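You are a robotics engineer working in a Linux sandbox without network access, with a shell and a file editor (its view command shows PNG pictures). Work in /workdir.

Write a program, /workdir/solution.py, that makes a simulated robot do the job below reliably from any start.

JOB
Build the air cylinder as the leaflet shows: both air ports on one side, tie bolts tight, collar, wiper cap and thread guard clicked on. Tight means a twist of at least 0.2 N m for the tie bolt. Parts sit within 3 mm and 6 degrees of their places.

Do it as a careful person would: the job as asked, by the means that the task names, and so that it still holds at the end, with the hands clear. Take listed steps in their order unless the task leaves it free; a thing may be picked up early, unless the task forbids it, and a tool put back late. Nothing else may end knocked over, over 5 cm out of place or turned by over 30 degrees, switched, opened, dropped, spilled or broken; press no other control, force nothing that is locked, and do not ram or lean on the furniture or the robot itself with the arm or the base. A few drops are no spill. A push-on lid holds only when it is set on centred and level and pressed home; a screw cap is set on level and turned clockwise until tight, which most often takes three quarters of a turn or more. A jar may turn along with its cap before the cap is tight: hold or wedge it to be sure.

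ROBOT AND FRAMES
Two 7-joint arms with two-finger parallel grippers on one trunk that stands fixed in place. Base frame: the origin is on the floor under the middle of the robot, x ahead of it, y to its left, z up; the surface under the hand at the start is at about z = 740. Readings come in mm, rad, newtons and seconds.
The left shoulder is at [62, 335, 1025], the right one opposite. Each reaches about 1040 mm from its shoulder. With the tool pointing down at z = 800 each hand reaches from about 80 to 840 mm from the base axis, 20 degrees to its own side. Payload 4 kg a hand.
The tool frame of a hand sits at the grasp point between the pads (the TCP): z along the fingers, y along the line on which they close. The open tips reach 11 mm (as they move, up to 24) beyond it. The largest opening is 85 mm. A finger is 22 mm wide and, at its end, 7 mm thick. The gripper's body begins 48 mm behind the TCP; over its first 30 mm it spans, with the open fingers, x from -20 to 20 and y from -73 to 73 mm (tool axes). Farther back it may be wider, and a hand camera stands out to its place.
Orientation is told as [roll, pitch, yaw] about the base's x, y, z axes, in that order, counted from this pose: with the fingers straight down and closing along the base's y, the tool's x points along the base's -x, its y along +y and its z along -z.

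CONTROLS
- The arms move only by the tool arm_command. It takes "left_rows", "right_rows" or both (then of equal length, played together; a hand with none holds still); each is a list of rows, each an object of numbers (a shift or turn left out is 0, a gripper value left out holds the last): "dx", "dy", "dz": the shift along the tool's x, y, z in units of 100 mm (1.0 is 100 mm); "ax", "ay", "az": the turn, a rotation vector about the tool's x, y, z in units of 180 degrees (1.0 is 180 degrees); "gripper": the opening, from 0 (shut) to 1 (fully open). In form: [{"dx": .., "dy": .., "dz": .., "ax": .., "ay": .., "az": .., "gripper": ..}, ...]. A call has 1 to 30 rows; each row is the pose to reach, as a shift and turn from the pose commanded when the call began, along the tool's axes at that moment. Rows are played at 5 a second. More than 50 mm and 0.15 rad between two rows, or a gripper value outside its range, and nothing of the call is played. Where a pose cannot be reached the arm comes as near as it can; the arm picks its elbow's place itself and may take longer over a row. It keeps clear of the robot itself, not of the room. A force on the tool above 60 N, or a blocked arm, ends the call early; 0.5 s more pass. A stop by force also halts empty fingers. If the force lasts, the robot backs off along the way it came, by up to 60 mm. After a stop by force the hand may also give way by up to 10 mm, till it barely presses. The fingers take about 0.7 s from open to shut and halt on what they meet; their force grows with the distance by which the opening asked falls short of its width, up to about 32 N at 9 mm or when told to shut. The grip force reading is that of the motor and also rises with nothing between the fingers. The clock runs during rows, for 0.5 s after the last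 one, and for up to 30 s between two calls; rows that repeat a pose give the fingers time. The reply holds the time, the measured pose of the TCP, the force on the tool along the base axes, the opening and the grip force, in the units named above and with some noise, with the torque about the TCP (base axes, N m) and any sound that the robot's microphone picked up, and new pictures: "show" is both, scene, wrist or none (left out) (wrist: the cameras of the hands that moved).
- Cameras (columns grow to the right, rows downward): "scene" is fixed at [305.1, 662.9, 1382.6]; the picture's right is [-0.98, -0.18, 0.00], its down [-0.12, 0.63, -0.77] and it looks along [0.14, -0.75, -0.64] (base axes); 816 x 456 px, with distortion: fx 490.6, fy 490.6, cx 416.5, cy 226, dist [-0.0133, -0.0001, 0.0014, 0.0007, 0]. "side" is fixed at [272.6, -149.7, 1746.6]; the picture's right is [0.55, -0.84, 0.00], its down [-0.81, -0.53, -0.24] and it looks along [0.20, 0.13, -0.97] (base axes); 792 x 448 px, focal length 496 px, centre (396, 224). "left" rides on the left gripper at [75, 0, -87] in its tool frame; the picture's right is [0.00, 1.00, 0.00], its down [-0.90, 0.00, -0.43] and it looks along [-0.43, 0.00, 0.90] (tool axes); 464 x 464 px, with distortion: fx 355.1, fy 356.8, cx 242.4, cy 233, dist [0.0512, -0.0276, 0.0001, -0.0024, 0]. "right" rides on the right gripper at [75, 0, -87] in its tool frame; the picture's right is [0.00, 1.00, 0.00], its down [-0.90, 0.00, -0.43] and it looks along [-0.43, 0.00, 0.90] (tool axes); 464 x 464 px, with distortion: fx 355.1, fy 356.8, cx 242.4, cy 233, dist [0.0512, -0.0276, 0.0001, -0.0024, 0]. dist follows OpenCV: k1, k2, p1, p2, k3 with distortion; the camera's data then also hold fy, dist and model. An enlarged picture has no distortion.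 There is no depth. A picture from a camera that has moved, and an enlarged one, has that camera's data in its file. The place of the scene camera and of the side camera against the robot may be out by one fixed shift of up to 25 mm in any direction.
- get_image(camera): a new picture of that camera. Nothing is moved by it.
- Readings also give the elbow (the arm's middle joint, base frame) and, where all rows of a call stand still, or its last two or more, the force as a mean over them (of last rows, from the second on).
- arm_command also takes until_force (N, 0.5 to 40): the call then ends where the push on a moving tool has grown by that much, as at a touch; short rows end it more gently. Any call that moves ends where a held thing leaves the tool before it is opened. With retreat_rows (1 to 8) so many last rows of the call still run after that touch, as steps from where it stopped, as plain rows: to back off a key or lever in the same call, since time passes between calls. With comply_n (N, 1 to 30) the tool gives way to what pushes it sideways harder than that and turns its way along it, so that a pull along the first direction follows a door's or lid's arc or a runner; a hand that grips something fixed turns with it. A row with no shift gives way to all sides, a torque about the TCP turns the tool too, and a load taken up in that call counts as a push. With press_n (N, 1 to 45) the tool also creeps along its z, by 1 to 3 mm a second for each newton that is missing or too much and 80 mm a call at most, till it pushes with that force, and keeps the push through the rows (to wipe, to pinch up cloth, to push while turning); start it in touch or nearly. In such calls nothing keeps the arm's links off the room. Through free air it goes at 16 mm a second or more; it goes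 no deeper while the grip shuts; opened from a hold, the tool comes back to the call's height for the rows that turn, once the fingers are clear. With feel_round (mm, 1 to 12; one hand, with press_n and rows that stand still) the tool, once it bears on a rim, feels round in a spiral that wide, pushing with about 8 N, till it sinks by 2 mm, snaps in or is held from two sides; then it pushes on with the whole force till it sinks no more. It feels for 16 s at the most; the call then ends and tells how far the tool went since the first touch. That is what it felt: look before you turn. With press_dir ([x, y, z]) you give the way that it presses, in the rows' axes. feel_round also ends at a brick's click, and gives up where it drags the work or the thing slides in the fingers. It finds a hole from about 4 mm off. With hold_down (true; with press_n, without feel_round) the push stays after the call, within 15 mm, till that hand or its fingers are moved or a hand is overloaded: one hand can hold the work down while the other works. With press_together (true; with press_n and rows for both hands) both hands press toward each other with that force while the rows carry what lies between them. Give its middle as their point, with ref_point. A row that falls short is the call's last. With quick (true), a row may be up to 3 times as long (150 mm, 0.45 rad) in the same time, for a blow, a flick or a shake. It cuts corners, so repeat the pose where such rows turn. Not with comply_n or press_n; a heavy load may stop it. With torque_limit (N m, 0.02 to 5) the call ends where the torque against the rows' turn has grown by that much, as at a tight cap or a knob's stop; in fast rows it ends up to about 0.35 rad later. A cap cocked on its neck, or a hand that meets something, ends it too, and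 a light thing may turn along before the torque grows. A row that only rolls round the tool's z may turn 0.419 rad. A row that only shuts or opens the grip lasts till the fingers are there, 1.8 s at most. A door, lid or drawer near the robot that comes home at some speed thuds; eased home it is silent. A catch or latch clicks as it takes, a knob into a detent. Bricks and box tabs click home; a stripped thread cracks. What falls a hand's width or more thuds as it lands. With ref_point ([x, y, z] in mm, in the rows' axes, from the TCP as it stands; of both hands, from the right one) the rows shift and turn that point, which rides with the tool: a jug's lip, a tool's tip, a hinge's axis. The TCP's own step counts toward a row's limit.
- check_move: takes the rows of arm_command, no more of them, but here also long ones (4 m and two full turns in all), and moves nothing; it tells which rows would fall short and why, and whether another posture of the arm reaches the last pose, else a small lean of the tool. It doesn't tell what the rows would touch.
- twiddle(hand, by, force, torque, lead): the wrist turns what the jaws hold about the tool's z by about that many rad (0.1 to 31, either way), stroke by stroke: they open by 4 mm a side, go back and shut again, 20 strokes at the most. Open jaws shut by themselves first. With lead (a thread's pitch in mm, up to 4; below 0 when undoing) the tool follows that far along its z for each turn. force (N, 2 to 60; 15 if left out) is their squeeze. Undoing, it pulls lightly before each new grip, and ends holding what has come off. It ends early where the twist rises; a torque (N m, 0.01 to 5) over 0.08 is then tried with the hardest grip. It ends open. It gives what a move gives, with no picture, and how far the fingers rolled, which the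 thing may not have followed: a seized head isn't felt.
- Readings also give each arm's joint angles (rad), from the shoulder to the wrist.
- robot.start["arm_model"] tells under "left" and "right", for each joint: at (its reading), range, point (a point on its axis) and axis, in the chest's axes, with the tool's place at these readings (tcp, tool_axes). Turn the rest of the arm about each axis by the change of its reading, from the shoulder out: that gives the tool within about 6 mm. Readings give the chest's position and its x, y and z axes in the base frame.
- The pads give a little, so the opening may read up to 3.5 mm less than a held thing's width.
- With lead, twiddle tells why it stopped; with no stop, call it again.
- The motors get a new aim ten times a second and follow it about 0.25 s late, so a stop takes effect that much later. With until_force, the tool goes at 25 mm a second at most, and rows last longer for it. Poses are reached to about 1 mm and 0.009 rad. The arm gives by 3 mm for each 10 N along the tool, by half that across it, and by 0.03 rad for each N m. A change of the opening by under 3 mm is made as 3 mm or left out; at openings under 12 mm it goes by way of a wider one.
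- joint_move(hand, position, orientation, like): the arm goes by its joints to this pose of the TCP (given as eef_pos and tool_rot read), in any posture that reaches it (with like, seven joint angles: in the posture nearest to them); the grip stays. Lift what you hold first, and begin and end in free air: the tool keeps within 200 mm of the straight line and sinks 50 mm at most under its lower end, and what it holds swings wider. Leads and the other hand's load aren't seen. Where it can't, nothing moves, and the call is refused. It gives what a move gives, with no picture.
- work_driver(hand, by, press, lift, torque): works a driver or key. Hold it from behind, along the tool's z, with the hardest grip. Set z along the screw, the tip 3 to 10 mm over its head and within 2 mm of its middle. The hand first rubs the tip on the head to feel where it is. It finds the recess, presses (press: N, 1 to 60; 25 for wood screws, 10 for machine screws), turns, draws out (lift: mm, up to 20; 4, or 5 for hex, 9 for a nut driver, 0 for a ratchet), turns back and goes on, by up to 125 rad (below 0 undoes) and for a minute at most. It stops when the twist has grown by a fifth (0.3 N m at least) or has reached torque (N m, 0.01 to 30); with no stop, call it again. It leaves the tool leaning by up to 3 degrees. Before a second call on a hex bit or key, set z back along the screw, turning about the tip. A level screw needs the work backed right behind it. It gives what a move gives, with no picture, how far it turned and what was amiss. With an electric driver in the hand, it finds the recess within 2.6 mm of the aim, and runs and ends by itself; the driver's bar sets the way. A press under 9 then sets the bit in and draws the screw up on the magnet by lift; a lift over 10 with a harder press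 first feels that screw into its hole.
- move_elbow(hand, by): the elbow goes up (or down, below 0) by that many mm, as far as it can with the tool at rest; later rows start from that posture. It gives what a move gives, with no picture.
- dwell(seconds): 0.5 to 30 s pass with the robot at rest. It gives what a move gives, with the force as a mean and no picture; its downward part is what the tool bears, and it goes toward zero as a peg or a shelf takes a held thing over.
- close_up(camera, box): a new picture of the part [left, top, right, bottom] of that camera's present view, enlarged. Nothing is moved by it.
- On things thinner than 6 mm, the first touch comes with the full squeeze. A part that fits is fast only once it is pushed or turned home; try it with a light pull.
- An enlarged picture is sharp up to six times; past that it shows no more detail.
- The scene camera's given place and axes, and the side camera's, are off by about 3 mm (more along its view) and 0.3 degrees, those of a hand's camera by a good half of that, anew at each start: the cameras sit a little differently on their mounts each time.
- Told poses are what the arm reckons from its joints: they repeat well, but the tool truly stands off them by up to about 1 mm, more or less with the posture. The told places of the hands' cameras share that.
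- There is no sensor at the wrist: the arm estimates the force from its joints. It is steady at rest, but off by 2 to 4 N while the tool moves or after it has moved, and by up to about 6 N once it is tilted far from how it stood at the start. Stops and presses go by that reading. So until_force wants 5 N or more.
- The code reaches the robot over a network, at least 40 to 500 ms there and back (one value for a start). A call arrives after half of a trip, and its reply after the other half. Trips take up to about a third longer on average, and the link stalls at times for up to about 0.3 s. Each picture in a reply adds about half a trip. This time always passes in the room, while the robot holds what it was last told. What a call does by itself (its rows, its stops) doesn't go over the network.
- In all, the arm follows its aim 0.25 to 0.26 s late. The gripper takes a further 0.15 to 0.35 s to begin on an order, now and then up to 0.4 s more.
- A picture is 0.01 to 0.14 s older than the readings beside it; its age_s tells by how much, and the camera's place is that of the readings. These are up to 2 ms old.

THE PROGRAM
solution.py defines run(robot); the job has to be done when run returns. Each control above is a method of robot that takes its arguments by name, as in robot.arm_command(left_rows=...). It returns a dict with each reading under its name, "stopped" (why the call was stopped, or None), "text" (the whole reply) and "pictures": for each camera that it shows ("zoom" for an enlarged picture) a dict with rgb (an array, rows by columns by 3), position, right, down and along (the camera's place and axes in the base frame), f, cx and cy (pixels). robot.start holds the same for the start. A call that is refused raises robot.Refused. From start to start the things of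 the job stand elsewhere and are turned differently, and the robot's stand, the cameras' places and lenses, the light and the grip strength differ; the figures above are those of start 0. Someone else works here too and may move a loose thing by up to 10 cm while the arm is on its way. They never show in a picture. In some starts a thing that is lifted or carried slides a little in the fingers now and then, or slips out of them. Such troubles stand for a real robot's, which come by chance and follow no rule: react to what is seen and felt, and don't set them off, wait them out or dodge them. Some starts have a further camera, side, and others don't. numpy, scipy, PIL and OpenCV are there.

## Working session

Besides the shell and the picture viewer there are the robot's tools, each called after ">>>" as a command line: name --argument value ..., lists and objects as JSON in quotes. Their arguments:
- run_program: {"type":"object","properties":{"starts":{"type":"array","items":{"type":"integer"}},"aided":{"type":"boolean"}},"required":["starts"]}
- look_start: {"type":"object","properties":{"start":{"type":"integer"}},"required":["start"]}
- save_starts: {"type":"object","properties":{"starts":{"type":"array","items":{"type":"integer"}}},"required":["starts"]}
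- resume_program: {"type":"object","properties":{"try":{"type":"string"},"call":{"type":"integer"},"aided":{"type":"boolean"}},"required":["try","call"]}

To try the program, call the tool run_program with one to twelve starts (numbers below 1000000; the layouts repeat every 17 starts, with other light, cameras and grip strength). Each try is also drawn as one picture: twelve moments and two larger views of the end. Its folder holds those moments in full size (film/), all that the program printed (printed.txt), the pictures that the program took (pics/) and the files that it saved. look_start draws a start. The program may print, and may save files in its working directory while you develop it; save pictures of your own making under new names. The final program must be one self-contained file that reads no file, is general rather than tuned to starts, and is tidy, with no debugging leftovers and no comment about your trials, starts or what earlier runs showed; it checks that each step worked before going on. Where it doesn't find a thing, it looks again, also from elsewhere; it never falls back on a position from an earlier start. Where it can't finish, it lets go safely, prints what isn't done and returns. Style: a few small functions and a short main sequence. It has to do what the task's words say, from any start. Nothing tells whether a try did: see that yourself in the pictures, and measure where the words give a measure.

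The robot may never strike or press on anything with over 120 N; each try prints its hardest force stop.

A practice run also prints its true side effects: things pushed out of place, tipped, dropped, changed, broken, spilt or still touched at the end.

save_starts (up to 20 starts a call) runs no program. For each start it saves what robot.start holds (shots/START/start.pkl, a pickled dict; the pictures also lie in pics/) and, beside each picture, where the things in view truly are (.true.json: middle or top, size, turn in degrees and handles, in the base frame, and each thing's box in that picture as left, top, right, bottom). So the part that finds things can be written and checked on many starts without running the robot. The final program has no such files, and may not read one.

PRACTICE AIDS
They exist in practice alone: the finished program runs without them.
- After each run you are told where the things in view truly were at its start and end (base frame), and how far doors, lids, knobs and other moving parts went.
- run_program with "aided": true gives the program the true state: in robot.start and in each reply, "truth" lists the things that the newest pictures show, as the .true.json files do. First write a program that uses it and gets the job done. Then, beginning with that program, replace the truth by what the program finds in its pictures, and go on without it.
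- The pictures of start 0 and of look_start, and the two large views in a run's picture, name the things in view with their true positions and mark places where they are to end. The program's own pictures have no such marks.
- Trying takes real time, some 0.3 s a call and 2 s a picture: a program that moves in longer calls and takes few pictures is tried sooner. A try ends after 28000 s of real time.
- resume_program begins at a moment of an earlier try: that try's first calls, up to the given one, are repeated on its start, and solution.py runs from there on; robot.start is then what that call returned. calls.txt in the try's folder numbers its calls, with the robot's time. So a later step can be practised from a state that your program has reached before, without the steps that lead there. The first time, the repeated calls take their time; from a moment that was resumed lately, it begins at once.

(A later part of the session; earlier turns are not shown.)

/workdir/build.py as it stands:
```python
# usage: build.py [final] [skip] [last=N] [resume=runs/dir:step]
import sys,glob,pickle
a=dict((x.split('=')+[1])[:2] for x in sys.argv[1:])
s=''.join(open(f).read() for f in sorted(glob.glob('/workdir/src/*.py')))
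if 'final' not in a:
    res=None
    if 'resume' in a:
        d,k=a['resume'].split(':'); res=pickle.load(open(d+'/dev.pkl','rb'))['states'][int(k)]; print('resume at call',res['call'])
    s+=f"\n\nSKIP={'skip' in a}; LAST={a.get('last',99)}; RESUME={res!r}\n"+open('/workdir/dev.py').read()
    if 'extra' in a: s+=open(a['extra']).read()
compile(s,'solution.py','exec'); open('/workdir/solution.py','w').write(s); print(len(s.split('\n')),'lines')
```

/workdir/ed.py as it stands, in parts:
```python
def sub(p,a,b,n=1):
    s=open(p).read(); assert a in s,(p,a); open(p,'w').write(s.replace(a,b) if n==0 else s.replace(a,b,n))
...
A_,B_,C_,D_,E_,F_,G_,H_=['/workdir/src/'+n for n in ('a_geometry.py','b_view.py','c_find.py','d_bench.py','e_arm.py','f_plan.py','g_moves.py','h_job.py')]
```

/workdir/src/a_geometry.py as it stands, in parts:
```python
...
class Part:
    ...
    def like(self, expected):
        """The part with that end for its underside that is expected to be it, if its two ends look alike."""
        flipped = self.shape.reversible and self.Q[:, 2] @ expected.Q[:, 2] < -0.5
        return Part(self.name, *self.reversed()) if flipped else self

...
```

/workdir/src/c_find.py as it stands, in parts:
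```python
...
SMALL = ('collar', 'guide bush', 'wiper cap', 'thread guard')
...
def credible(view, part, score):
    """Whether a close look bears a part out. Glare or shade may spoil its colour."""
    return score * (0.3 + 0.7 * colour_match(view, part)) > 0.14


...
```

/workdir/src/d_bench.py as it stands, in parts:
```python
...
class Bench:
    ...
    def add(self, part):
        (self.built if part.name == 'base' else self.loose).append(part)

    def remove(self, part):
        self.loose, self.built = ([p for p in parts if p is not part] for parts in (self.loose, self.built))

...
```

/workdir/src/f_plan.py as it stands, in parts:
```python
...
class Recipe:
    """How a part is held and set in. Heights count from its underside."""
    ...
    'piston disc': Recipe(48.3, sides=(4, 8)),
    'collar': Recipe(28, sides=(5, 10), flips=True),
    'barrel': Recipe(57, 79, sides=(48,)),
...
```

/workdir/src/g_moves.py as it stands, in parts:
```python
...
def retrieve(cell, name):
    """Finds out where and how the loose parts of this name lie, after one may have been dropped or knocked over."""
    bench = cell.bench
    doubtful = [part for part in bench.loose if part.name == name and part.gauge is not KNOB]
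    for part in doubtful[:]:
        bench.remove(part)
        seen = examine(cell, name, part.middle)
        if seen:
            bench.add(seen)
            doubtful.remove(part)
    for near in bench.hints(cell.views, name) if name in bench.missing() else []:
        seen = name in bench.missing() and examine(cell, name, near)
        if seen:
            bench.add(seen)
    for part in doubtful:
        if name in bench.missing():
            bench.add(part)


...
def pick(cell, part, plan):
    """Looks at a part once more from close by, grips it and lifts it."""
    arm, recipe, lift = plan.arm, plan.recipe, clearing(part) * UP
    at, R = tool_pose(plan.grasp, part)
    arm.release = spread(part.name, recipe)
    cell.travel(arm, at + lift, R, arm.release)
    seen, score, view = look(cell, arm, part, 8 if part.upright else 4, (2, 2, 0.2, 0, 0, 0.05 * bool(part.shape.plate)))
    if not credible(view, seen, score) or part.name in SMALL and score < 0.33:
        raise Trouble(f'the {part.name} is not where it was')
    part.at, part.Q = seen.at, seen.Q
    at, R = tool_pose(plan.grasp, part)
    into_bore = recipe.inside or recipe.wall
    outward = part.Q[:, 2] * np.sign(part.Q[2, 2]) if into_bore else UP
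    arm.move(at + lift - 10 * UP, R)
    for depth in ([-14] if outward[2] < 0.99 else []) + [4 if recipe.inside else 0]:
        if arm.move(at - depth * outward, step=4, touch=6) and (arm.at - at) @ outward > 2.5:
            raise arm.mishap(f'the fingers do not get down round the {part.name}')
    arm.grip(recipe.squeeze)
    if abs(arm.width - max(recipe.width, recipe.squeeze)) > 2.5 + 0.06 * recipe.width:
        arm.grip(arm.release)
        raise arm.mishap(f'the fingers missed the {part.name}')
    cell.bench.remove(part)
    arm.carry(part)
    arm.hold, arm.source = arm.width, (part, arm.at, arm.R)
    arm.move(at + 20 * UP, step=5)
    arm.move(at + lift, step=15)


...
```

```bash
cd /workdir && cat src/c_find.py src/d_bench.py
```

```text
# ---------------------------------------------------------------- finding parts

LONG = ('piston rod', 'barrel', 'tie bolt')
SMALL = ('collar', 'guide bush', 'wiper cap', 'thread guard')


def hue_match(tints, shape):
    return 1 / (1 + (gap(tints, [*shape.colour, 0]) / (0.12 + 0.35 * np.linalg.norm(shape.colour))) ** 4)


def colour_match(view, part):
    """The share of the part's upper face that has the right colour and is evenly bright."""
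    inner, outer, height = part.gauge.face
    height -= min(5, part.shape.height / 2) * (tilt(part.Q) > 0.6)
    radii = inner + min(2, (outer - inner) / 2), (inner + outer) / 2
    seen = view.colours(part.point(np.vstack([circle(r, height, 24) for r in radii])))
    light = np.median(seen[:, 2])
    plausible = part.gauge.light[0] < light < part.gauge.light[1]
    return plausible * np.mean(hue_match(seen, part.shape) / (1 + ((seen[:, 2] - light) / 0.55) ** 4))


def judge(view, part, reach):
    """How well the view shows the part within `reach` of this place (0 to 1), and the part moved there."""
    at, score = view.search(part.gauge, part.at, part.Q, reach)
    part = Part(part.name, at, part.Q)
    return score * colour_match(view, part) * np.sqrt(view.in_sight(part)), part


def credible(view, part, score):
    """Whether a close look bears a part out. Glare or shade may spoil its colour."""
    return score * (0.3 + 0.7 * colour_match(view, part)) > 0.14


def best_sight(views, part, reach):
    return max((judge(view, part, reach) for view in views), key=lambda t: t[0])


def face_port(view, part):
    """Turns a base or a head by quarter turns so that its x axis points to the brass and blue air port."""
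    def evidence(Q):
        nut, collet = (view.colours(part.at + box((x, x + 3), (-4, 4), (z, z + 3), 2) @ Q.T) @ [1, -1, 0]
                       for x, z in ((43, part.shape.plate - 10), (51, part.shape.plate - 10)))
        return np.percentile(nut, 80) - np.percentile(collet, 20)
    part.Q = max((part.Q @ rz(k * np.pi / 2) for k in range(4)), key=evidence)
    return evidence(part.Q)


def dark_bore(view, part):
    """Near 1 for the through bore of the head, near 0 for the shallow socket of the base."""
    darkest = np.percentile(view.colours(part.point(np.vstack([circle(r, 25) for r in (2, 5, 8)])))[:, 2], 10)
    return 1 / (1 + np.exp((darkest + 0.75) / 0.1))


@lru_cache(None)
def stencils(name, pixel):
    """The outline of a part's upper face as kernels for an edge field, one for each heading worth trying."""
    shape = SHAPES[name]
    if shape.plate:
        P, T = shape.edges(1000 * UP)
        P, T = P[gap(P, 0) > 30], T[gap(P, 0) > 30]
    else:
        P = np.vstack([circle(r, 0, 90) for r in shape.face[:2] if r > 0])
        T = unit(np.cross(UP, P))
    half, kernels = int(gap(P, 0).max() / pixel) + 2, []
    for yaw in np.radians(np.arange(0, 90, 5) if shape.plate else [0]):
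        kernel = np.zeros((2 * half + 1,) * 2, complex)
        i, j, _ = (np.rint(P @ rz(yaw).T / pixel).astype(int).clip(-half, half) + half).T
        np.add.at(kernel, (j, i), -(T @ rz(yaw).T @ [1, 1j, 0]) ** 2 / len(P))
        kernels.append((yaw, kernel))
    return kernels


def upright_candidates(view, name, floor, area, most=4, pixel=1.25):
    """Places in `area` (x range, y range) where the part may stand at height `floor`, with their scores."""
    shape = SHAPES[name]
    area = tuple((max(low, middle - 320), min(high, middle + 320)) for (low, high), middle in zip(area, view.eye))
    if any(high - low < 60 for low, high in area):
        return []
    x, y, uv, field = view.plan(4 * round((floor + shape.face[2]) / 4), area, pixel)
    field = field * (view.sample(view.hidden, uv, 1) == 0)
    yaws, kernels = zip(*stencils(name, pixel))
    maps = np.array([cv2.filter2D(field.real, -1, k.real) + cv2.filter2D(field.imag, -1, k.imag) for k in kernels])
    best, found = maps.max(0), []
    for _ in range(5 * most):
        j, i = np.unravel_index(best.argmax(), best.shape)
        if best[j, i] < 0.05 or len(found) == most:
            break
        cv2.circle(best, (i, j), int(0.6 * shape.face[1] / pixel), -1, -1)
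        part = Part(name, np.array([x[j, i], y[j, i], floor]), rz(yaws[maps[:, j, i].argmax()]))
        if colour_match(view, part) > 0.2:
            score, part = judge(view, part, 2)
            if shape.plate:
                score *= np.clip(face_port(view, part), 0.5, 1)
            if shape.plate and floor == TABLE:
                score *= 1 - 0.6 * abs(dark_bore(view, part) - (name == 'head'))
            found.append((score, part))
    return found


def walls(shape):
    """The straight stretches of a profile, as radius, lower end and upper end."""
    return [(r, z, z2) for (r, z), (r2, z2) in zip(shape.profile, shape.profile[1:]) if r == r2 and z2 > z + 2]


def long_evidence(view, shape, at, axis):
    """For many places and axes of a long part: how well the edges show both of its flanks, and its rims."""
    flanks = np.array([(0.9 * r, z) for r, a, b in walls(shape) for z in np.arange(a + 2, b, 4)])
    rims = np.array([(r, z) for r, a, b in walls(shape) for z in (a, b)])
    across = unit(np.cross(axis, at - view.eye))
    course = (unit(view.project(at + shape.height * axis) - view.project(at)) @ [1, -1j])[:, None] ** 2

    def edges(P, way):
        uv = view.project(at[:, None] + P[:, :1] * way[:, None] + P[:, 1:] * axis[:, None])
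        return (view.sample(view.field(1.0), uv) * course).real

    return (np.minimum(-edges(flanks, across), -edges(flanks, -across)).clip(0) @ np.sqrt(flanks[:, 0])
            + sum(edges(rims, side * np.cross(axis, across)) for side in (-1, 1)) @ np.sqrt(rims[:, 0]) / 2)


def along_edges(view, shape, area):
    """For each straight edge in the picture: the places and axes in which a long part on the table fits it best."""
    shaft, low, high = max(walls(shape), key=lambda wall: wall[2] - wall[1])
    segments, guesses = cv2.createLineSegmentDetector().detect(view.rgb.mean(2).astype(np.uint8))[0], []
    for ends in [] if segments is None else segments.reshape(-1, 2, 2).astype(float):
        first, last = view.ray(ends)
        sight, across = unit(first + last), unit(np.cross(first, last))
        distance = (view.eye[2] - TABLE - 30) / max(-sight[2], 0.1)
        if (not 0.2 * (high - low) < np.linalg.norm(last - first) * distance < 1.3 * shape.height
                or view.sample(view.hidden, ends.mean(0), 1) or not within(area, view.eye + distance * sight)):
            continue
        angle = np.radians(np.arange(0, 360, 3))[:, None]
        axes = np.cos(angle) * sight + np.sin(angle) * unit(last - first)
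        axes = axes[(axes[:, 2] > -0.4) & (abs(axes @ sight) < 0.9)]
        lift = (np.outer(gap(axes, 0), shape.profile[:, 0]) - np.outer(axes[:, 2], shape.profile[:, 1])).max(1)
        choices = product(range(len(axes)), np.arange(low, high, 3), np.linspace(-shaft, shaft, 5))
        k, station, offset = np.array(list(choices)).T
        axis, lift = axes[k.astype(int)], lift[k.astype(int)]
        at = view.eye + offset[:, None] * across - station[:, None] * axis
        at += sight * ((TABLE + lift - at[:, 2]) / sight[2])[:, None]
        scores = long_evidence(view, shape, at, axis) - 100 * ~(within(area, at) & within(area, at + shape.height * axis))
        best = np.argsort(-scores)[:min(1000, (scores > 0).sum())]
        guesses += [(scores.max(), at[best], axis[best])] * (len(best) > 0)
    return sorted(guesses, key=lambda t: -t[0])[:8]


def long_guesses(views, name, area):
    """Rough poses in which a long part may lie or lean on the table, with their evidence."""
    guesses = []
    for _, at, axis in [guess for view in views for guess in along_edges(view, SHAPES[name], area)]:
        scores = sum(long_evidence(view, SHAPES[name], at, axis) for view in views)
        part = Part(name, at[scores.argmax()], along(axis[scores.argmax()]))
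        guesses.append((scores.max() / (0.5 + sum(view.in_sight(part) for view in views)), part))
    return guesses


def blobs(views, name, points):
    """Those three of the points at which the views most agree on the colour of a part, or on edges if it is grey."""
    shape, votes, seen, found = SHAPES[name], 0, 0.4, []
    for view in views:
        likeness = abs(view.field(1.0)) if shape.colour is METAL else hue_match(view.tints(view.soft), shape)
        spread, uv = 0.75 * shape.face[1] * view.focal[0] / (view.eye[2] - TABLE), view.project(points)
        votes = votes + np.sqrt(view.sample(cv2.GaussianBlur(likeness * (view.hidden == 0), (0, 0), spread), uv))
        seen = seen + (view.sample(view.hidden, uv, 1) == 0)
    votes = votes / seen
    for _ in range(3):
        found.append(points[votes.argmax()])
        votes[gap(points, found[-1]) < 50] = 0
    return found


def short_guesses(views, name, middle):
    """Rough poses, at any tilt, of a short part whose middle is near this point, with their evidence."""
    shape, guesses = SHAPES[name], []
    shifts = np.array(list(product(np.linspace(-12, 12, 11), repeat=3)))
    for slope in np.linspace(0, np.pi, 13)[:7 if shape.reversible or shape.plate else 13]:
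        yaws = np.linspace(0, 2 * np.pi, max(1, int(24 * np.sin(slope))), False)
        for yaw, spin in product(yaws, SPINS[:6 if shape.plate else 1]):
            Q = rz(yaw) @ ry(slope) @ rz(spin)
            outlines = [(view, view.outline(shape, middle - Q @ shape.middle, Q)) for view in views]
            scores = sum(view.scores([x[::len(P) // 90 + 1] for x in (P, *rest)], shifts, 1.6)
                         for view, (P, *rest) in outlines if len(P) >= 20) + 0 * shifts[:, 0]
            guesses.append((scores.max(), Part(name, middle + shifts[scores.argmax()] - Q @ shape.middle, Q)))
    return guesses


def agreement(views, part):
    """How well the views show the part (0 to 1), as far as they have it in sight."""
    return sum(judge(view, part, 1)[0] for view in views) / (sum(np.sqrt(view.in_sight(part)) for view in views) + 0.3)


def settled(views, guesses):
    """The best of these rough poses fitted to all views, with their scores, the best first."""
    found = []
    for _, part in sorted(guesses, key=lambda t: -t[0])[:16]:
        for spreads in ((4, 3, 3, 2, 2), (2, 1.5, 1.5, 1, 1, 1)):
            part.at, part.Q = refine(views, part.shape, part.at, part.Q, (3, 3, 3, 0.1, 0.1, 0.1), spreads)
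        found.append((agreement(views, part), part))
    return sorted(found, key=lambda t: -t[0])


def locate(views, corners, around, reach):
    """The level pose of a fixture, near `around`, in which its outline through `corners` fits the views best."""
    sides = [np.linspace(a, b, int(np.linalg.norm(b - a) / 14) + 3) for a, b in zip(corners, np.roll(corners, -1, 0))]
    P, T = np.vstack([side[1:-1] for side in sides]), np.vstack([unit(side[2:] - side[1:-1]) for side in sides])
    at, yaw = np.array(around, float), 0.0
    for reach, step, sweep, blur in ((reach, 6, 0.2, 3.0), (12, 1.5, 0.04, 1.0)):
        ticks = np.arange(-reach, reach + 1, step)
        places, yaws = at + list(product(ticks, ticks, [0])), yaw + np.linspace(-sweep, sweep, 9)
        scores = np.zeros((len(yaws), len(places)))
        for (k, angle), view in product(enumerate(yaws), views):
            X = P @ rz(angle).T
            tangent = unit(view.project(at + X + T @ rz(angle).T) - view.project(at + X)) @ [1, -1j]
            scores[k] -= (view.sample(view.field(blur), view.project(places[:, None] + X)) * tangent ** 2).real.mean(1)
        k, i = np.unravel_index(scores.argmax(), scores.shape)
        at, yaw = places[i], yaws[k]
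    return at, rz(yaw), scores.max()


# ---------------------------------------------------------------- the bench

MARGINS = (-2, 0, 2, 4, 8, 14, 24)
CROWDING = np.array([np.inf, 16, 8, 4, 2, 0.8, 0.3, 0])  # cost by the number of margins that are kept
RACK_TOP = np.array([(-25, -43, 42), (25, -43, 42), (25, -267, 42), (-25, -267, 42)], float)
LEAFLET_FACE = np.array([(0, -210, 1), (0, 210, 1), (145, 210, 251), (145, -210, 251)], float)
RAILS = 13.7  # the barrel seal is laid out on two rails of this height
# Distinct colours come first, so that the grey parts are looked for among fewer things.
PLAIN_FIRST = ('barrel seal', 'stepped seal', 'piston seal', 'piston seal', 'bumper ring', 'wiper cap', 'thread guard',
               'collar', 'magnet ring', 'guide bush', 'head', 'base', 'piston disc', 'guide ring', 'barrel', 'piston rod',
               *['tie bolt'] * 4)


class Relief:
    """Height maps of what stands on the bench, widened by each of the margins."""
    CORNER, CELL = np.array([0, -750]), 2.0

    def __init__(self, solids):
        top = np.full((750, 600), TABLE, np.float32)
        for solid in sorted(solids, key=lambda s: s[:, 2].max()):
            cells = np.rint((solid[:, :2] - self.CORNER) / self.CELL).astype(np.int32)
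            cv2.fillConvexPoly(top, cv2.convexHull(cells), float(solid[:, 2].max()))
        discs = [cv2.getStructuringElement(cv2.MORPH_ELLIPSE, (abs(m) + 1,) * 2) for m in MARGINS]
        self.maps = [(cv2.erode if m < 0 else cv2.dilate)(top, disc) for m, disc in zip(MARGINS, discs)]

    def cells(self, P):
        i, j = np.moveaxis(np.rint((P[..., :2] - self.CORNER) / self.CELL).astype(int), -1, 0)
        return j.clip(0, 749) * 600 + i.clip(0, 599)

    def room(self, P):
        """The level distance from each point to the nearest thing."""
        free = (self.maps[1] <= TABLE).astype(np.uint8)
        return self.CELL * cv2.distanceTransform(free, cv2.DIST_L2, 5).take(self.cells(P))

    def rises(self, P, slack=np.inf):
        """For each margin: how far each set of points has to go up to keep it. `slack` caps the margin below."""
        cells, z = self.cells(P), P[..., 2]
        return np.array([(top.take(cells) + np.minimum(m, slack) - z).max(-1) for m, top in zip(MARGINS, self.maps)])

    def crowding(self, P, slack=np.inf):
        return CROWDING[(self.rises(P, slack) <= 0.01).sum(0)]


class Bench:
    """What stands where: the furniture, the loose parts, and the cylinder as far as it is built."""

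    def __init__(self):
        self.rack = self.leaflet = None
        self.loose, self.built = [], []

    @property
    def base(self):
        return self.built[0]

    def add(self, part):
        (self.built if part.name == 'base' else self.loose).append(part)

    def remove(self, part):
        self.loose, self.built = ([p for p in parts if p is not part] for parts in (self.loose, self.built))

    def missing(self):
        known = [part.name for part in self.loose + self.built]
        return [name for name in SHAPES if known.count(name) < PLAIN_FIRST.count(name)]

    def on_rack(self, P):
        return self.rack[0] + np.asarray(P, float) @ self.rack[1].T

    def racked(self, views):
        """The bolts that stand in the rack."""
        slots = [Part('tie bolt', self.on_rack((0, -71 - 56 * k, 5.5)), self.rack[1]) for k in range(4)]
        return [bolt for score, bolt in (best_sight(views, slot, 5) for slot in slots) if score > 0.25]

    def fixtures(self):
        at, Q = self.leaflet
        slabs = [at + box((x - 2, 280 - 0.8 * x), (-212, 212), (0, 1.75 * (x + 10))) @ Q.T for x in range(0, 150, 10)]
        return slabs + [self.on_rack(box((-26, 26), ys, (0, top))) for ys, top in (((-267, -43), 42), ((-345, -267), 26))]

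    def surroundings(self):
        """The stand of the barrel seal, the table's two open edges, the two walls, and the work place beyond the tape."""
        return [self.on_rack(box(*spans)) for spans in (
            ((-26, 26), (-43, 38), (0, RAILS - 1)),
            ((-340, 335), (-465, -436), (0, 0.1)), ((-500, -310), (-460, 900), (0, 0.1)),
            ((-900, 500), (-800, -457), (0, 900)), ((335, 600), (-800, 900), (0, 900)),
            ((-320, 335), (460, 900), (0, 80)), ((80, 335), (460, 900), (0, 300)))]

    def solids(self, without=()):
        return self.fixtures() + [s for part in self.loose + self.built if part not in without for s in part.solids()]

    def relief(self, without=()):
        return Relief(self.solids(without) + self.surroundings() if self.rack else [])

    def beside(self, point):
        """The solids other than those that stand round this point."""
        return self.solids([part for part in self.loose + self.built if gap(part.at, point) < 10])

    def flush_with(self, goal, reach=45):
        """The built parts that the fingers come down on by design when they set a part on the cylinder."""
        on_cylinder = self.built and gap(goal.at, self.base.at) < reach
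        return [part for part in self.built if on_cylinder and part.name not in ('piston rod', 'tie bolt')]

    def in_front_of(self, part, height):
        """What may cover a view from above onto the part at this height."""
        return [np.maximum(s, [-np.inf, -np.inf, height]) for s in self.solids([part]) if s[:, 2].max() > height + 1]

    def area(self, near=np.zeros(3), reach=np.inf):
        """The x range and the y range of the work place, or of what lies within reach of a point."""
        low, high = self.on_rack([(-345, -465, 0), (335, 450, 0)])
        return tuple(zip(np.maximum(low, near - reach), np.minimum(high, near + reach)))[:2]

    def free_places(self):
        return self.on_rack(list(product(range(-280, 200, 12), range(-390, 340, 12), [0])))

    def shift_cylinder(self, anchor, at, Q):
        """Takes the built parts along to where one of them has been seen."""
        spin, old = rz(heading(Q @ anchor.Q.T)), anchor.at.copy()
        for part in self.built:
            part.at, part.Q = np.append(at[:2], old[2]) + spin @ (part.at - old), spin @ part.Q

    def anchor(self):
        """The square part that is on top of the cylinder, by which it is located."""
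        return [part for part in self.built if part.shape.plate][-1]

    def find_fixtures(self, views):
        at, Q, score = locate(views, RACK_TOP, (650, -90, TABLE), 240)
        if score < 0.8:
            raise Trouble('the bolt rack is not in sight')
        self.rack = at, Q
        self.leaflet = locate(views, LEAFLET_FACE, self.on_rack((100, 165, 0)), 90)[:2]

    def find(self, views, name):
        found = [c for view in views * (name != 'tie bolt') for c in upright_candidates(view, name, TABLE, self.area())
                 if gap(c[1].at, self.rack[0]) > 35]
        if name == 'barrel seal':
            found += [c for view in views for c in upright_candidates(view, name, TABLE + RAILS, self.area())
                      if gap(c[1].at, self.rack[0]) < 25]
        score, part = max(found, key=lambda t: t[0], default=(0, None))
        return part if score > 0.4 else None

    def perches(self, area):
        """Points over an area at which the middle of a fallen part may be: just above the table or above other things."""
        P = np.stack(np.meshgrid(*(np.arange(*span, 4) for span in (*area, (TABLE + 4, TABLE + 200)))), -1).reshape(-1, 3)
        relief = Relief(self.fixtures()[-2:] + [s for part in self.loose + self.built for s in part.solids()])
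        return P[P[:, 2] < relief.maps[-1].take(relief.cells(P)) + 28]

    def lookalikes(self, name):
        """The solids of the known things that could be taken for this part."""
        shape, parts = SHAPES[name], self.loose + self.built
        if shape.colour is METAL:
            return self.solids() + self.surroundings()[:3]
        return (self.fixtures()[:-2] + [p.solids()[-1] for p in parts if p.shape.plate]
                + [s for p in parts if hue_match(np.array([*p.shape.colour, 0]), shape) > 0.1 for s in p.solids()])

    def hints(self, views, name):
        """The places at which a part that does not stand on the table is most likely to be."""
        views, found = [view.hide_only(self.lookalikes(name)) for view in views], []
        if name not in LONG:
            return blobs(views, name, self.perches(self.area()))
        for _, part in settled(views, long_guesses(views, name, self.area())):
            found += [part.middle] * all(gap(part.middle, other) > 50 for other in found)
        return found[:3]

    def identify(self, views, name, near):
        """The pose in which close views of a place show a part best, and its score. Standing on the table is favoured."""
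        views, area = [view.hide_only(self.lookalikes(name)) for view in views], self.area(near, 90)
        if name in LONG:
            guesses = long_guesses(views, name, self.area(near, 170))
        else:
            middle = blobs(views, name, self.perches(area))[0]
            guesses = short_guesses([view.hide_only(self.in_front_of(None, middle[2] + 6)) for view in views], name, middle)
        found = [c for c in settled(views, guesses) if np.vstack(c[1].solids())[:, 2].min() > TABLE - 6]
        for view in views * (name != 'tie bolt'):
            found += [(1.2 * agreement(views, part), part) for _, part in upright_candidates(view, name, TABLE, area, 1)]
        score, part = max(found, key=lambda t: t[0], default=(0, None))
        if part and part.shape.plate:
            face_port(views[0], part)
        elif part and part.shape.reversible and part.Q[2, 2] < 0:
            part.at, part.Q = part.reversed()
        return score, part

    def follow_cylinder(self, views):
        """Looks for the cylinder if it does not stand where it stood."""
        anchor = self.anchor()
        if best_sight(views, anchor, 4)[0] < 0.3:
            found = [c for view in views for c in upright_candidates(view, anchor.name, anchor.at[2], self.area())]
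            score, seen = max((c for c in found if gap(c[1].at, anchor.at) < 130), key=lambda t: t[0], default=(0, None))
            if score > 0.3:
                self.shift_cylinder(anchor, seen.at, seen.Q)

    def update(self, views, afresh):
        """Confirms the known parts, and looks for the others standing on the table."""
        def hide(solids):
            for view in views:
                view.hide(solids)

        if self.rack is None:
            self.find_fixtures(views)
        hide(self.fixtures()[:-2])
        if self.built:
            self.follow_cylinder(views)
        wanted = sorted(PLAIN_FIRST, key=self.missing().count)  # a lost part is easily taken for one that is not
        known, doubtful, self.loose = self.loose, [], self.racked(views)
        for part in [part for part in known if part.gauge is not KNOB and not (afresh and part.upright)]:
            score, moved = best_sight(views, part, 4)
            (self.loose if score > 0.4 else doubtful).append(moved if score > 0.4 else part)
        for part in self.built + self.loose:
            if part.name in wanted:
                wanted.remove(part.name)
                hide(part.solids())
            else:
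                self.remove(part)
        for name in wanted:
            if name != 'barrel seal':
                hide(self.fixtures()[-2:] + self.surroundings()[:1])
            part = self.find(views, name) or next((p for p in doubtful if p.name == name and p not in self.loose), None)
            if part:
                self.add(part)
                hide(part.solids())
```

```bash
cd /workdir && cat src/e_arm.py && cat dev.py && cat x4.py
```

```text
# ---------------------------------------------------------------- the arms

CAMERA = np.array([75.0, 0.0, -87.0])
OPTICS = np.array([[0, 1, 0], [-0.9024, 0, -0.431], [-0.431, 0, 0.9024]])  # the camera's right, down and along
UPPER_ARM, FOREARM, WRIST, EASY_REACH = 420.8, 314.3, 309.5, 722
SHOULDER_TORQUE = 33.8  # N m, the most that leaves enough for lifting
OPEN = 85


def tip(opening):
    """How far the finger tips stand beyond the TCP."""
    return np.sqrt(57.15 ** 2 - (opening / 2 - 5.5) ** 2) - 32.25


def gripper(opening, end, step=np.inf, inset=0):
    """Solids of the hand in the tool frame, with the finger tips at `end`."""
    w = opening / 2
    finger = ((11, w + inset, w + 8, end - 14, end), (11, w + inset, w + 13, end - 38, end - 14),
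              (18, w + inset, w + 30, -48, end - 36), (18, 42, 50 + 0.55 * w, -66, -48), (18, 42, 66 + 0.17 * w, -96, -66))
    body = ((-20, 20), (-42, 42), (-103, -48)), ((-55, -27), (-18, 18), (-121, -85)), ((65, 99), (-15, 15), (-119, -85))
    wrist = box((30, 77), (-48, 48), (-165, -140), 2 * step), np.vstack([circle(r, z) for r, z in (
        (38, -103), (38, -140), (46, -170), (46, -220), (50, -290), (50, -360))])
    return ([box((-x, x), (side * a, side * b), (low, high), step) for x, a, b, low, high in finger for side in (-1, 1)]
            + [box(*spans, step) for spans in body] + list(wrist))


class Arm:
    """An arm with its gripper and camera.

    `load` is the part that it holds, in the tool frame, at the opening `hold`; `release` is the opening that lets it go;
    `source` is that part as it lay, with the pose in which it was gripped.
    """

    def __init__(self, robot, hand):
        self.robot, self.hand, side = robot, hand, 1 if hand == 'left' else -1
        self.shoulder = robot.start['chest position'] + np.array([60, 330 * side, 0])
        self.rest, self.other_rest = np.array([240, 330 * side, 1120]), np.array([240, -330 * side, 1120])
        self.signs = np.array([-side, 1, side, 1, side, 1, side])
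        self.lens, self.correction, self.grey = robot.start['pictures'][hand], np.zeros(6), None
        self.load, self.hold, self.release, self.source = None, 0, OPEN, None
        self.sounds, self.mishaps, self.mount = '', [], LEVEL
        self.read(robot.start)
        self.mount = self.poses(self.joints[None])[1][0].T @ self.R

    def read(self, reply, aim=None):
        """Takes in a reply. `aim` is the pose that was commanded, and is kept unless the tool has not got there."""
        self.at = np.array(reply[self.hand + '_eef_pos'])
        self.R = Rotation.from_euler('xyz', reply[self.hand + '_tool_rot']).as_matrix() @ DOWN
        self.aim = aim if aim and not reply['stopped'] and np.linalg.norm(aim[0] - self.at) < 2.5 else (self.at, self.R)
        self.joints, self.width = reply[self.hand + '_joint angles'] * self.signs, reply[self.hand + '_width']
        self.sounds += str(reply.get('heard', ''))
        if self.load and self.width < self.hold - 4:
            name = self.load.name
            self.grip(min(self.hold + 8, OPEN))
            raise Trouble(f'the {name} slipped out of the fingers')
        return reply['stopped'] or ''

    def poses(self, joints):
        """The tool poses for rows of joint angles."""
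        upper = Rotation.from_euler('ZYZ', joints[:, :3])
        fore = upper * Rotation.from_euler('Y', joints[:, 3:4])
        R = (fore * Rotation.from_euler('ZYZ', joints[:, 4:])).as_matrix() @ self.mount
        return self.shoulder + UPPER_ARM * upper.apply(UP) + FOREARM * fore.apply(UP) + WRIST * R[..., 2], R

    def posture(self, at, R):
        """The joint angles, elbow up, for one tool pose or for many."""
        d = at - WRIST * R[..., 2] - self.shoulder
        elbow = np.arccos(np.clip(((d * d).sum(-1) - UPPER_ARM ** 2 - FOREARM ** 2) / (2 * UPPER_ARM * FOREARM), -1, 1))
        swing = np.arctan2(d[..., 1], d[..., 0])
        lift = np.arctan2(gap(d, 0), d[..., 2]) - np.arctan2(FOREARM * np.sin(elbow), UPPER_ARM + FOREARM * np.cos(elbow))
        fore = Rotation.from_euler('ZY', np.stack([swing, lift + elbow], -1))
        wrist = (fore.inv() * Rotation.from_matrix(R @ self.mount.T)).as_euler('ZYZ')
        return np.concatenate([np.stack([swing, lift, 0 * lift, elbow], -1), wrist], -1)

    def elbow(self, at, R):
        return self.shoulder + UPPER_ARM * Rotation.from_euler('ZY', self.posture(at, R)[..., :2]).apply(UP)

    def strain(self, at, R, weight=0):
        """Zero for a comfortable pose, more near the arm's limits or after a mishap there, infinite beyond the limits."""
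        elbow, twist, bend, roll = np.moveaxis(abs(self.posture(at, R)[..., 3:]), -1, 0)
        wrist = at - WRIST * R[..., 2]
        apart = np.minimum(gap(at, self.other_rest), gap(wrist, self.other_rest))
        torque = (30.6 * gap(wrist, self.shoulder) + (10 + weight) * gap(at, self.shoulder)) / 1000
        room = np.array([elbow - 0.25, 2.5 - elbow, (2.8 - twist) / 3, (bend - 0.25) / 1.5, 1.97 - bend, (2.8 - roll) / 1.5,
                         apart / 300 - 0.7, (SHOULDER_TORQUE - torque) / 5])
        mishaps = sum((gap(at, place) < 40) & ((R * axes).sum((-2, -1)) > 2.85) for place, axes in self.mishaps)
        return np.where(room.min(0) > 0, 2 * np.maximum(0, 0.4 - room).sum(0) + mishaps, np.inf)

    def mishap(self, text):
        """A trouble that may be due to the present pose, which is less liked from now on."""
        self.mishaps.append((self.at, self.R))
        return Trouble(text)

    def within_reach(self, at, R):
        """The orientation tipped, wrist toward the shoulder, until the arm reaches the place in it."""
        for _ in range(2):
            d = at - WRIST * R[..., 2] - self.shoulder
            axis, excess = np.cross(R[..., 2], unit(d)), np.linalg.norm(d, axis=-1) - EASY_REACH
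            R = turn(axis * np.clip(excess / WRIST / (axis * axis).sum(-1), 0, 0.5)[..., None]) @ R
        return R

    def play(self, path, opening=None, **options):
        """Runs through tool poses, and returns why it stopped early, if it did."""
        for first in range(0, len(path), 30):
            rows, (start, axes) = [], self.aim
            for at, R in path[first:first + 30]:
                shift, spin = (at - start) @ axes / 100, Rotation.from_matrix(axes.T @ R).as_rotvec() / np.pi
                rows.append(dict(zip(('dx', 'dy', 'dz', 'ax', 'ay', 'az'), [*shift.tolist(), *spin.tolist()])))
            if opening is not None:
                rows[0]['gripper'] = min(float(opening) / OPEN, 1.0)
            reply = self.robot.arm_command(**{self.hand + '_rows': rows}, **options)
            stopped = self.read(reply, (at, R))
            if stopped:
                return stopped
        return ''

    def move(self, at, R=None, step=40, touch=None, opening=None):
        """Goes straight to a pose. With `touch` (N) it stops on contact, and tells whether it did.

        The force reading wanders, so a contact far from the goal counts only when it is met twice.
        """
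        R, met = self.aim[1] if R is None else R, np.inf
        for _ in range(5):
            start, axes = self.aim
            spin = Rotation.from_matrix(R @ axes.T).as_rotvec()
            n = int(max(np.linalg.norm(at - start) / step, np.linalg.norm(spin) / 0.14)) + 1
            path = [(start + (at - start) * k / n, turn(spin * k / n) @ axes) for k in [*range(1, n + 1), n]]
            stopped = self.play(path, opening, **({'until_force': touch} if touch else {}))
            short = np.linalg.norm(at - self.at)
            if touch and 'force' in stopped:
                if short < 9 or short > met - 4:
                    return True
                met = short
            elif stopped and 'held thing' not in stopped:
                raise self.mishap(stopped)
            elif not stopped and (short < 2.5 or touch and short < 6):
                return short >= 2.5 and touch < 10
        raise self.mishap(f'the {self.hand} hand falls short of its goal')

    def jump(self, at, R, joints, splits=2):
        """Goes to a pose by the joints; in stages, and at last in straight steps, if the swing is refused."""
        try:
            stopped = self.read(self.robot.joint_move(
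                hand=self.hand, position=at.tolist(), like=(joints * self.signs).tolist(),
                orientation=Rotation.from_matrix(R @ DOWN).as_euler('xyz').tolist()), (at, R))
        except self.robot.Refused:
            way = np.linspace(self.joints, joints, 5)[1:]
            poses = list(zip(*self.poses(way)))
            if splits:
                self.jump(*poses[1], way[1], splits - 1)
                return self.jump(at, R, joints, splits - 1)
            for pose in poses[:-1] + [(at, R)]:
                self.move(*pose)
            return
        if stopped and 'held thing' not in stopped:
            raise self.mishap(stopped)
        if stopped:
            self.jump(at, R, joints)

    def rise(self, height):
        self.move(self.aim[0] + height * UP, step=8)

    def grip(self, opening):
        self.load = None
        self.play([self.aim] * 4, opening)

    def let_go(self):
        self.grip(self.release)
        self.rise(25)

    def press(self, force, **options):
        """Pushes straight down with a steady force."""
        self.play([self.aim] * 9, press_n=force, press_dir=(-UP @ self.R).tolist(), **options)
        self.aim = self.at, self.R

    def carry(self, part):
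        """Takes note of where the held part is."""
        self.load = Part(part.name, (part.at - self.at) @ self.R, self.R.T @ part.Q)

    def held(self):
        return Part(self.load.name, self.at + self.R @ self.load.at, self.R @ self.load.Q)

    def solids(self):
        return [self.at + solid @ self.R.T for solid in gripper(self.width, tip(self.width) + 1)[:11]]

    def picture(self):
        return View(self.robot.get_image(camera=self.hand)['pictures'][self.hand], self.correction).hide_hand(self.solids())

    def zoom(self, points, margin):
        """An enlarged picture of these points and of so many mm round them."""
        d = ((points - self.at) @ self.R - CAMERA) @ OPTICS.T
        scale, side = self.lens['f'] / d[:, 2:].clip(20), len(self.lens['rgb']) - 1
        uv = [self.lens['cx'], self.lens['cy']] + scale * d[:, :2]
        low, high = (uv - margin * scale).min(0).clip(0, side), (uv + margin * scale).max(0).clip(0, side)
        size = int(max(side / 6, *(high - low)))
        left, top = ((low + high - size) / 2).clip(0, side - size).astype(int).tolist()
        reply = self.robot.close_up(camera=self.hand, box=[left, top, left + size, top + size])
        return View(reply['pictures']['zoom'], self.correction, self.grey).hide_hand(self.solids())


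# ================= development only
import time as _time, pickle as _pickle, base64 as _b64, traceback as _tb, os as _os
np.set_printoptions(precision=2, suppress=True, linewidth=250)
_LOG = open('log.txt', 'w'); _S = dict(calls=0, t=0, depth=0)
def log(*a): print(*a, file=_LOG, flush=True)
def _deg(Q): return np.degrees([-Q[1, 2], Q[0, 2], heading(Q)]).round(1)
class _Robot:
    def __init__(s, r): s.r = r; s.start = r.start; s.Refused = r.Refused
    def __getattr__(s, name):
        def call(**kw):
            _S['calls'] += 1
            try: r = getattr(s.r, name)(**kw)
            except s.r.Refused as e:
                log(f"  #{_S['calls']} {name} REFUSED {e}"); raise
            _S.setdefault('replies', {})[_S['calls']] = (name, {k: ({c: {x: y for x, y in p.items() if x != 'rgb'} for c, p in v.items()} if k == 'pictures' else v) for k, v in r.items()})
            _S['t'] = r.get('t', _S['t']); h = kw.get('hand') or kw.get('camera') or ('left' if 'left_rows' in kw else 'right')
            if name in ('close_up', 'get_image'): log(f"  #{_S['calls']} {name} {h}")
            else:
                extra = ' '.join(f'{k}={kw[k]}' for k in ('until_force', 'press_n', 'by') if k in kw)
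                log(f"  #{_S['calls']} {name[:5]} {h[0]} t{r['t']} n{len(kw.get(h + '_rows', []))} {extra} p{r[h + '_eef_pos']} F{r[h + '_force']} w{r[h + '_width']}",
                    *([f"rolled {r['fingers rolled']}"] if 'fingers rolled' in r else []), *(['STOP ' + r['stopped'][:70]] if r['stopped'] else []), *([f"HEARD {r['heard']}"] if r.get('heard') else []))
            return r
        return call
_read = Arm.read
def _read2(self, reply, aim=None):
    old = getattr(self, 'aim', None)
    try: return _read(self, reply, aim)
    finally:
        if aim and old and not reply['stopped']: _S.setdefault('errs', []).append((np.linalg.norm(aim[0] - old[0]), *(self.at - aim[0]), *Rotation.from_matrix(self.R @ aim[1].T).as_rotvec()))
        if 'short' in reply['text'] or 'not reach' in reply['text']: log('   TEXT', [l for l in reply['text'].split('\n') if 'short' in l])
Arm.read = _read2
_fit = View.fit
def _fit2(self, shape, at, Q, *a, **k):
    r = _fit(self, shape, at, Q, *a, **k); name = ([n for n in SHAPES if SHAPES[n] is shape] + ['tie bolt'])[0]; p = Part(name, r[0], r[1])
    try: extra = f'col {colour_match(self, p):.2f} vis {self.in_sight(p):.2f}'
    except Exception: extra = ''
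    log(f"    fit {name} {r[0]} moved {r[0] - at} rot {_deg(r[1])} score {r[2]:.2f} {extra}")
    _S.setdefault('fits', []).append((_S['calls'], name, at, Q, r[0], r[1], r[2], self.eye, self.axes, self.grey, np.packbits(self.hidden)))
    return r
View.fit = _fit2
_search = View.search
def _search2(self, shape, at, Q, reach, pivot=np.inf):
    r = _search(self, shape, at, Q, reach, pivot)
    if pivot < 1000:
        log(f'    tip search {reach} moved {r[0] - at} score {r[1]:.2f}')
        if reach < 10: _S.setdefault('fits', []).append((_S['calls'], 'tip', at, Q, r[0], Q, r[1], self.eye, self.axes, self.grey, np.packbits(self.hidden)))
    return r
View.search = _search2
def _wrap(name, show):
    f = globals()[name]
    def g(*a, **k):
        log(f'>> {name}', show(*a, **k)); r = f(*a, **k)
        if name in ('inspect',): log(f'<< {name}', r and (r.at - a[1]().at, _deg(r.Q @ a[1]().Q.T)))
        if name in ('survey',):
            log('<< survey missing', a[0].bench.missing(), 'rack', a[0].bench.rack[0], '; '.join(f'{p.name} {p.at.round()} {tilt(p.Q):.2f}' for p in a[0].bench.built + a[0].bench.loose))
        if name == 'calibrate': log('<< cal', a[1].correction)
        if name == 'measure_load': log('<< load', a[0].load.at, 'world tilt', _deg(a[0].held().Q))
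        if name == 'measure_tip': log('<< tip', a[0].held().at, _S.get('last_search'))
        if name == 'screw': log('<< screw', r)
        return r
    globals()[name] = g
def _lean(plan, part): return round(float(np.arccos(-tool_pose(plan.grasp, part)[1][2, 2])), 2)
_wrap('pick', lambda c, part, plan: f'{part.name} {part.at} {plan.arm.hand} cost {plan.cost:.1f} lean {_lean(plan, part)} rise {plan.rise:.0f}')
_wrap('put', lambda c, plan, goal, entry: f'goal {goal().at} entry {entry:.0f}')
for _n in ('inspect', 'survey', 'calibrate', 'measure_load', 'measure_tip', 'screw', 'press_home', 'set_aside'): _wrap(_n, lambda *a, **k: '')
_persist = persist
def _dump(cell):
    b = cell.bench; P = lambda L: [(p.name, p.at.tolist(), p.Q.tolist()) for p in L]
    return dict(rack=[x.tolist() for x in b.rack], leaflet=[x.tolist() for x in b.leaflet], loose=P(b.loose), built=P(b.built),
                arms=[(a.correction.tolist(), a.grey.tolist(), a.mount.tolist(), {k: a.lens[k] for k in ('f', 'cx', 'cy')}) for a in cell.arms])
def persist(cell, task, *args):
    _S['step'] = _S.get('step', -1) + 1
    if RESUME and _S['step'] < RESUME['step']: return
    if RESUME and _S['step'] == RESUME['step']:
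        b = cell.bench; P = lambda L: [Part(n, np.array(a), np.array(Q)) for n, a, Q in L]
        b.rack, b.leaflet = [tuple(map(np.array, RESUME[k])) for k in ('rack', 'leaflet')]; b.loose, b.built = P(RESUME['loose']), P(RESUME['built'])
        for a, (c, g, m, l) in zip(cell.arms, RESUME['arms']): a.correction, a.grey, a.mount = np.array(c), np.array(g), np.array(m)
    log(f"==== step {_S['step']} {task.__name__} {args} call {_S['calls']} t {_S['t']} real {_time.time() - _S['t0']:.0f}")
    if cell.bench.rack: _S.setdefault('states', {})[_S['step']] = dict(_dump(cell), step=_S['step'], call=_S['calls'])
    if _S['step'] > LAST: raise Trouble('stop')
    if task is tighten and SKIP: return
    return _persist(cell, task, *args)
_print = print
def print(*a, **k):
    if 'file' not in k: log('!!', *a); _print(f"[{_S.get('step')}#{_S['calls']}]", str(a[0])[:90])
    else: _print(*a, **k)
_run = run
_judge = judge
def judge(view, part, reach):
    r = _judge(view, part, reach)
    if reach in (0.7, 2.5) and _S.get('judged') is not None: _S['judged'].append((r[0], r[1], view))
    return r
_inspect = inspect
def inspect(cell, goal):
    _S['judged'] = []; r = _inspect(cell, goal)
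    judged, _S['judged'] = _S['judged'], None
    if judged:
        s, p, v = max(judged, key=lambda t: t[0]); log(f'   judged {s:.2f} dz {p.at[2] - goal().at[2]:.1f} col {colour_match(v, p):.2f} vis {v.in_sight(p):.2f}')
        if r is None: _S.setdefault('fits', []).append((_S['calls'], p.name, goal().at, p.Q, p.at, p.Q, s, v.eye, v.axes, v.grey, np.packbits(v.hidden)))
    return r
def run(robot):
    _S['t0'] = _time.time()
    if RESUME:
        _S['calls'] = RESUME['call']
        robot.start['pictures'] = {h: dict(RESUME['arms'][i][3], rgb=np.zeros((464, 464, 3))) for i, h in enumerate(('left', 'right'))}
    try: _run(_Robot(robot))
    except Exception:
        log(_tb.format_exc()); _print(_tb.format_exc()[-500:])
    _pickle.dump({k: _S.get(k) for k in ('fits', 'states', 'errs', 'replies', 'exams')}, open('dev.pkl', 'wb'))
    import resource; _print('MB', resource.getrusage(resource.RUSAGE_SELF).ru_maxrss // 1024, 't', _S['t'], 'real', round(_time.time() - _S['t0']), 'calls', _S['calls'])
_identify = Bench.identify
def _identify2(self, views, name, near):
    t0 = _time.time(); r = _identify(self, views, name, near)
    log(f'<< identify {name} near {np.round(near)} views {len(views)} score {r[0]:.2f}', r[1] and (r[1].middle, r[1].Q[:, 2]), f'{_time.time() - t0:.0f}s')
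    P = lambda L: [(p.name, p.at, p.Q) for p in L]
    _S.setdefault('exams', []).append(dict(call=_S['calls'], name=name, near=near, score=r[0], part=r[1] and (r[1].at, r[1].Q), bench=(self.rack, self.leaflet, P(self.loose), P(self.built)),
        views=[(v.told, v.eye, v.axes, v.grey, np.packbits(v.hand)) for v in views]))
    return r
Bench.identify = _identify2
_plan_aside = plan_aside
def plan_aside(cell, part):
    t0 = _time.time(); r = _plan_aside(cell, part)
    log(f'<< plan_aside {part.name} cost {r[0].cost:.1f}', r[1] and (r[1].at, r[1].Q[:, 2], r[0].recipe.width), f'{_time.time() - t0:.0f}s'); return r
_best_plan = best_plan
def best_plan(*a):
    t0 = _time.time(); r = _best_plan(*a); log(f'<< best_plan cost {r[0].cost:.1f} {_time.time() - t0:.0f}s'); return r

# experiment: drop some parts on their way
_jump = Arm.jump
def _jump2(self, at, R, joints, splits=2):
    if 'drops' not in _S:
        _S['rng'] = np.random.default_rng(int(abs(self.robot.start['left_eef_pos'] @ np.array([1e3, 1e2, 10]))))
        pool = [1, 2, 3, 4, 5, 6, 7, 8, 9, 10, 11, 12, 13, 15, 18, 19, 20]
        _S['drops'] = set(_S['rng'].choice(pool, NDROP, replace=False).tolist()); log('DROPS', sorted(_S['drops']))
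    if self.load and _S['step'] in _S['drops'] and splits == 2:
        _S['drops'].remove(_S['step']); k = float(np.clip(_S['rng'].uniform(-0.2, 1.3), 0, 1))
        j = self.joints + k * (joints - self.joints); p, Q = (x[0] for x in self.poses(j[None]))
        if k == 1: _jump(self, at, R, joints)
        elif k > 0: _jump(self, p, Q, j)
        load, recipe = self.load, RECIPES[self.load.name]; log('!! DROP', load.name, f'k {k:.2f}', self.held().at); _print('DROP', load.name, round(k, 2), self.held().at.round())
        self.load = None; self.play([self.aim] * 4, self.release - 3 * bool(recipe.inside)); self.play([self.aim] * 4, recipe.squeeze); self.load = load
    return _jump(self, at, R, joints, splits)
Arm.jump = _jump2
NDROP = 5
```

```bash
cd /workdir && cat ed.py && cat > e6.py <<'EOF'
from ed import *
sub(G_, "if not credible(view, seen, score) or part.name in SMALL and score < 0.33:", "if not credible(view, seen, score) or part.name in SMALL and part.upright and score < 0.33:", 1)
sub(G_, """        if seen:
            bench.add(seen)
            doubtful.remove(part)""", """        if seen:
            bench.add(seen.like(part))
            doubtful.remove(part)""", 1)
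sub(F_, "'collar': Recipe(28, sides=(5, 10), flips=True),", "'collar': Recipe(28, 0, lean=0.75, sides=(5, 10), flips=True),", 1)
EOF
python3 e6.py && python3 build.py final && cat x10.py && ls runs | tail -30 && cat lg.sh st.sh
```

```text
def sub(p,a,b,n=1):
    s=open(p).read(); assert a in s,(p,a); open(p,'w').write(s.replace(a,b) if n==0 else s.replace(a,b,n))
def between(p,a,b,new):
    s=open(p).read(); i=s.index(a); j=s.index(b,i) if b else len(s); open(p,'w').write(s[:i]+new+s[j:])
A_,B_,C_,D_,E_,F_,G_,H_=['/workdir/src/'+n for n in ('a_geometry.py','b_view.py','c_find.py','d_bench.py','e_arm.py','f_plan.py','g_moves.py','h_job.py')]
1839 lines

RESUME['loose'] = [p for p in RESUME['loose'] if p[0] != 'collar']; RESUME['call'] = 487
046_start85
046_start87
046_start88
046_start92
047_start100
047_start101
047_start102
047_start103
047_start104
047_start105
047_start106
047_start108
048_start35
048_start48
048_start59
048_start63
049_start107
049_start109
049_start110
049_start111
049_start112
049_start113
049_start114
049_start115
049_start116
049_start117
049_start118
049_start119
050_start113
051_start113
#!/bin/bash
# lg.sh run_start from to
d=$(ls -d runs/${1/_/_start})
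awk -v a=$2 -v b=$3 '/^  #/{c=substr($1,2)+0} c>=a && c<=b' $d/log.txt | sed -e 's/arm_c/c/; s/until_force=/uf/; s/  */ /g' | cut -c1-${4:-170}
#!/bin/bash
# st.sh run_start step [width]
d=$(ls -d runs/${1/_/_start})
awk -v s="==== step $2 " 'index($0,s)==1{f=1;next} /^====/{f=0} f' $d/log.txt | awk '/^  #/{c=$1} /^(<<|>>|!!)/{print c,$0}' | grep -v -E 'measure_load|<< load|>> inspect|cal|survey|best_plan' | sed -e 's/array//g; s/  */ /g; s/\[ /[/g' | cut -c1-${3:-150}
```

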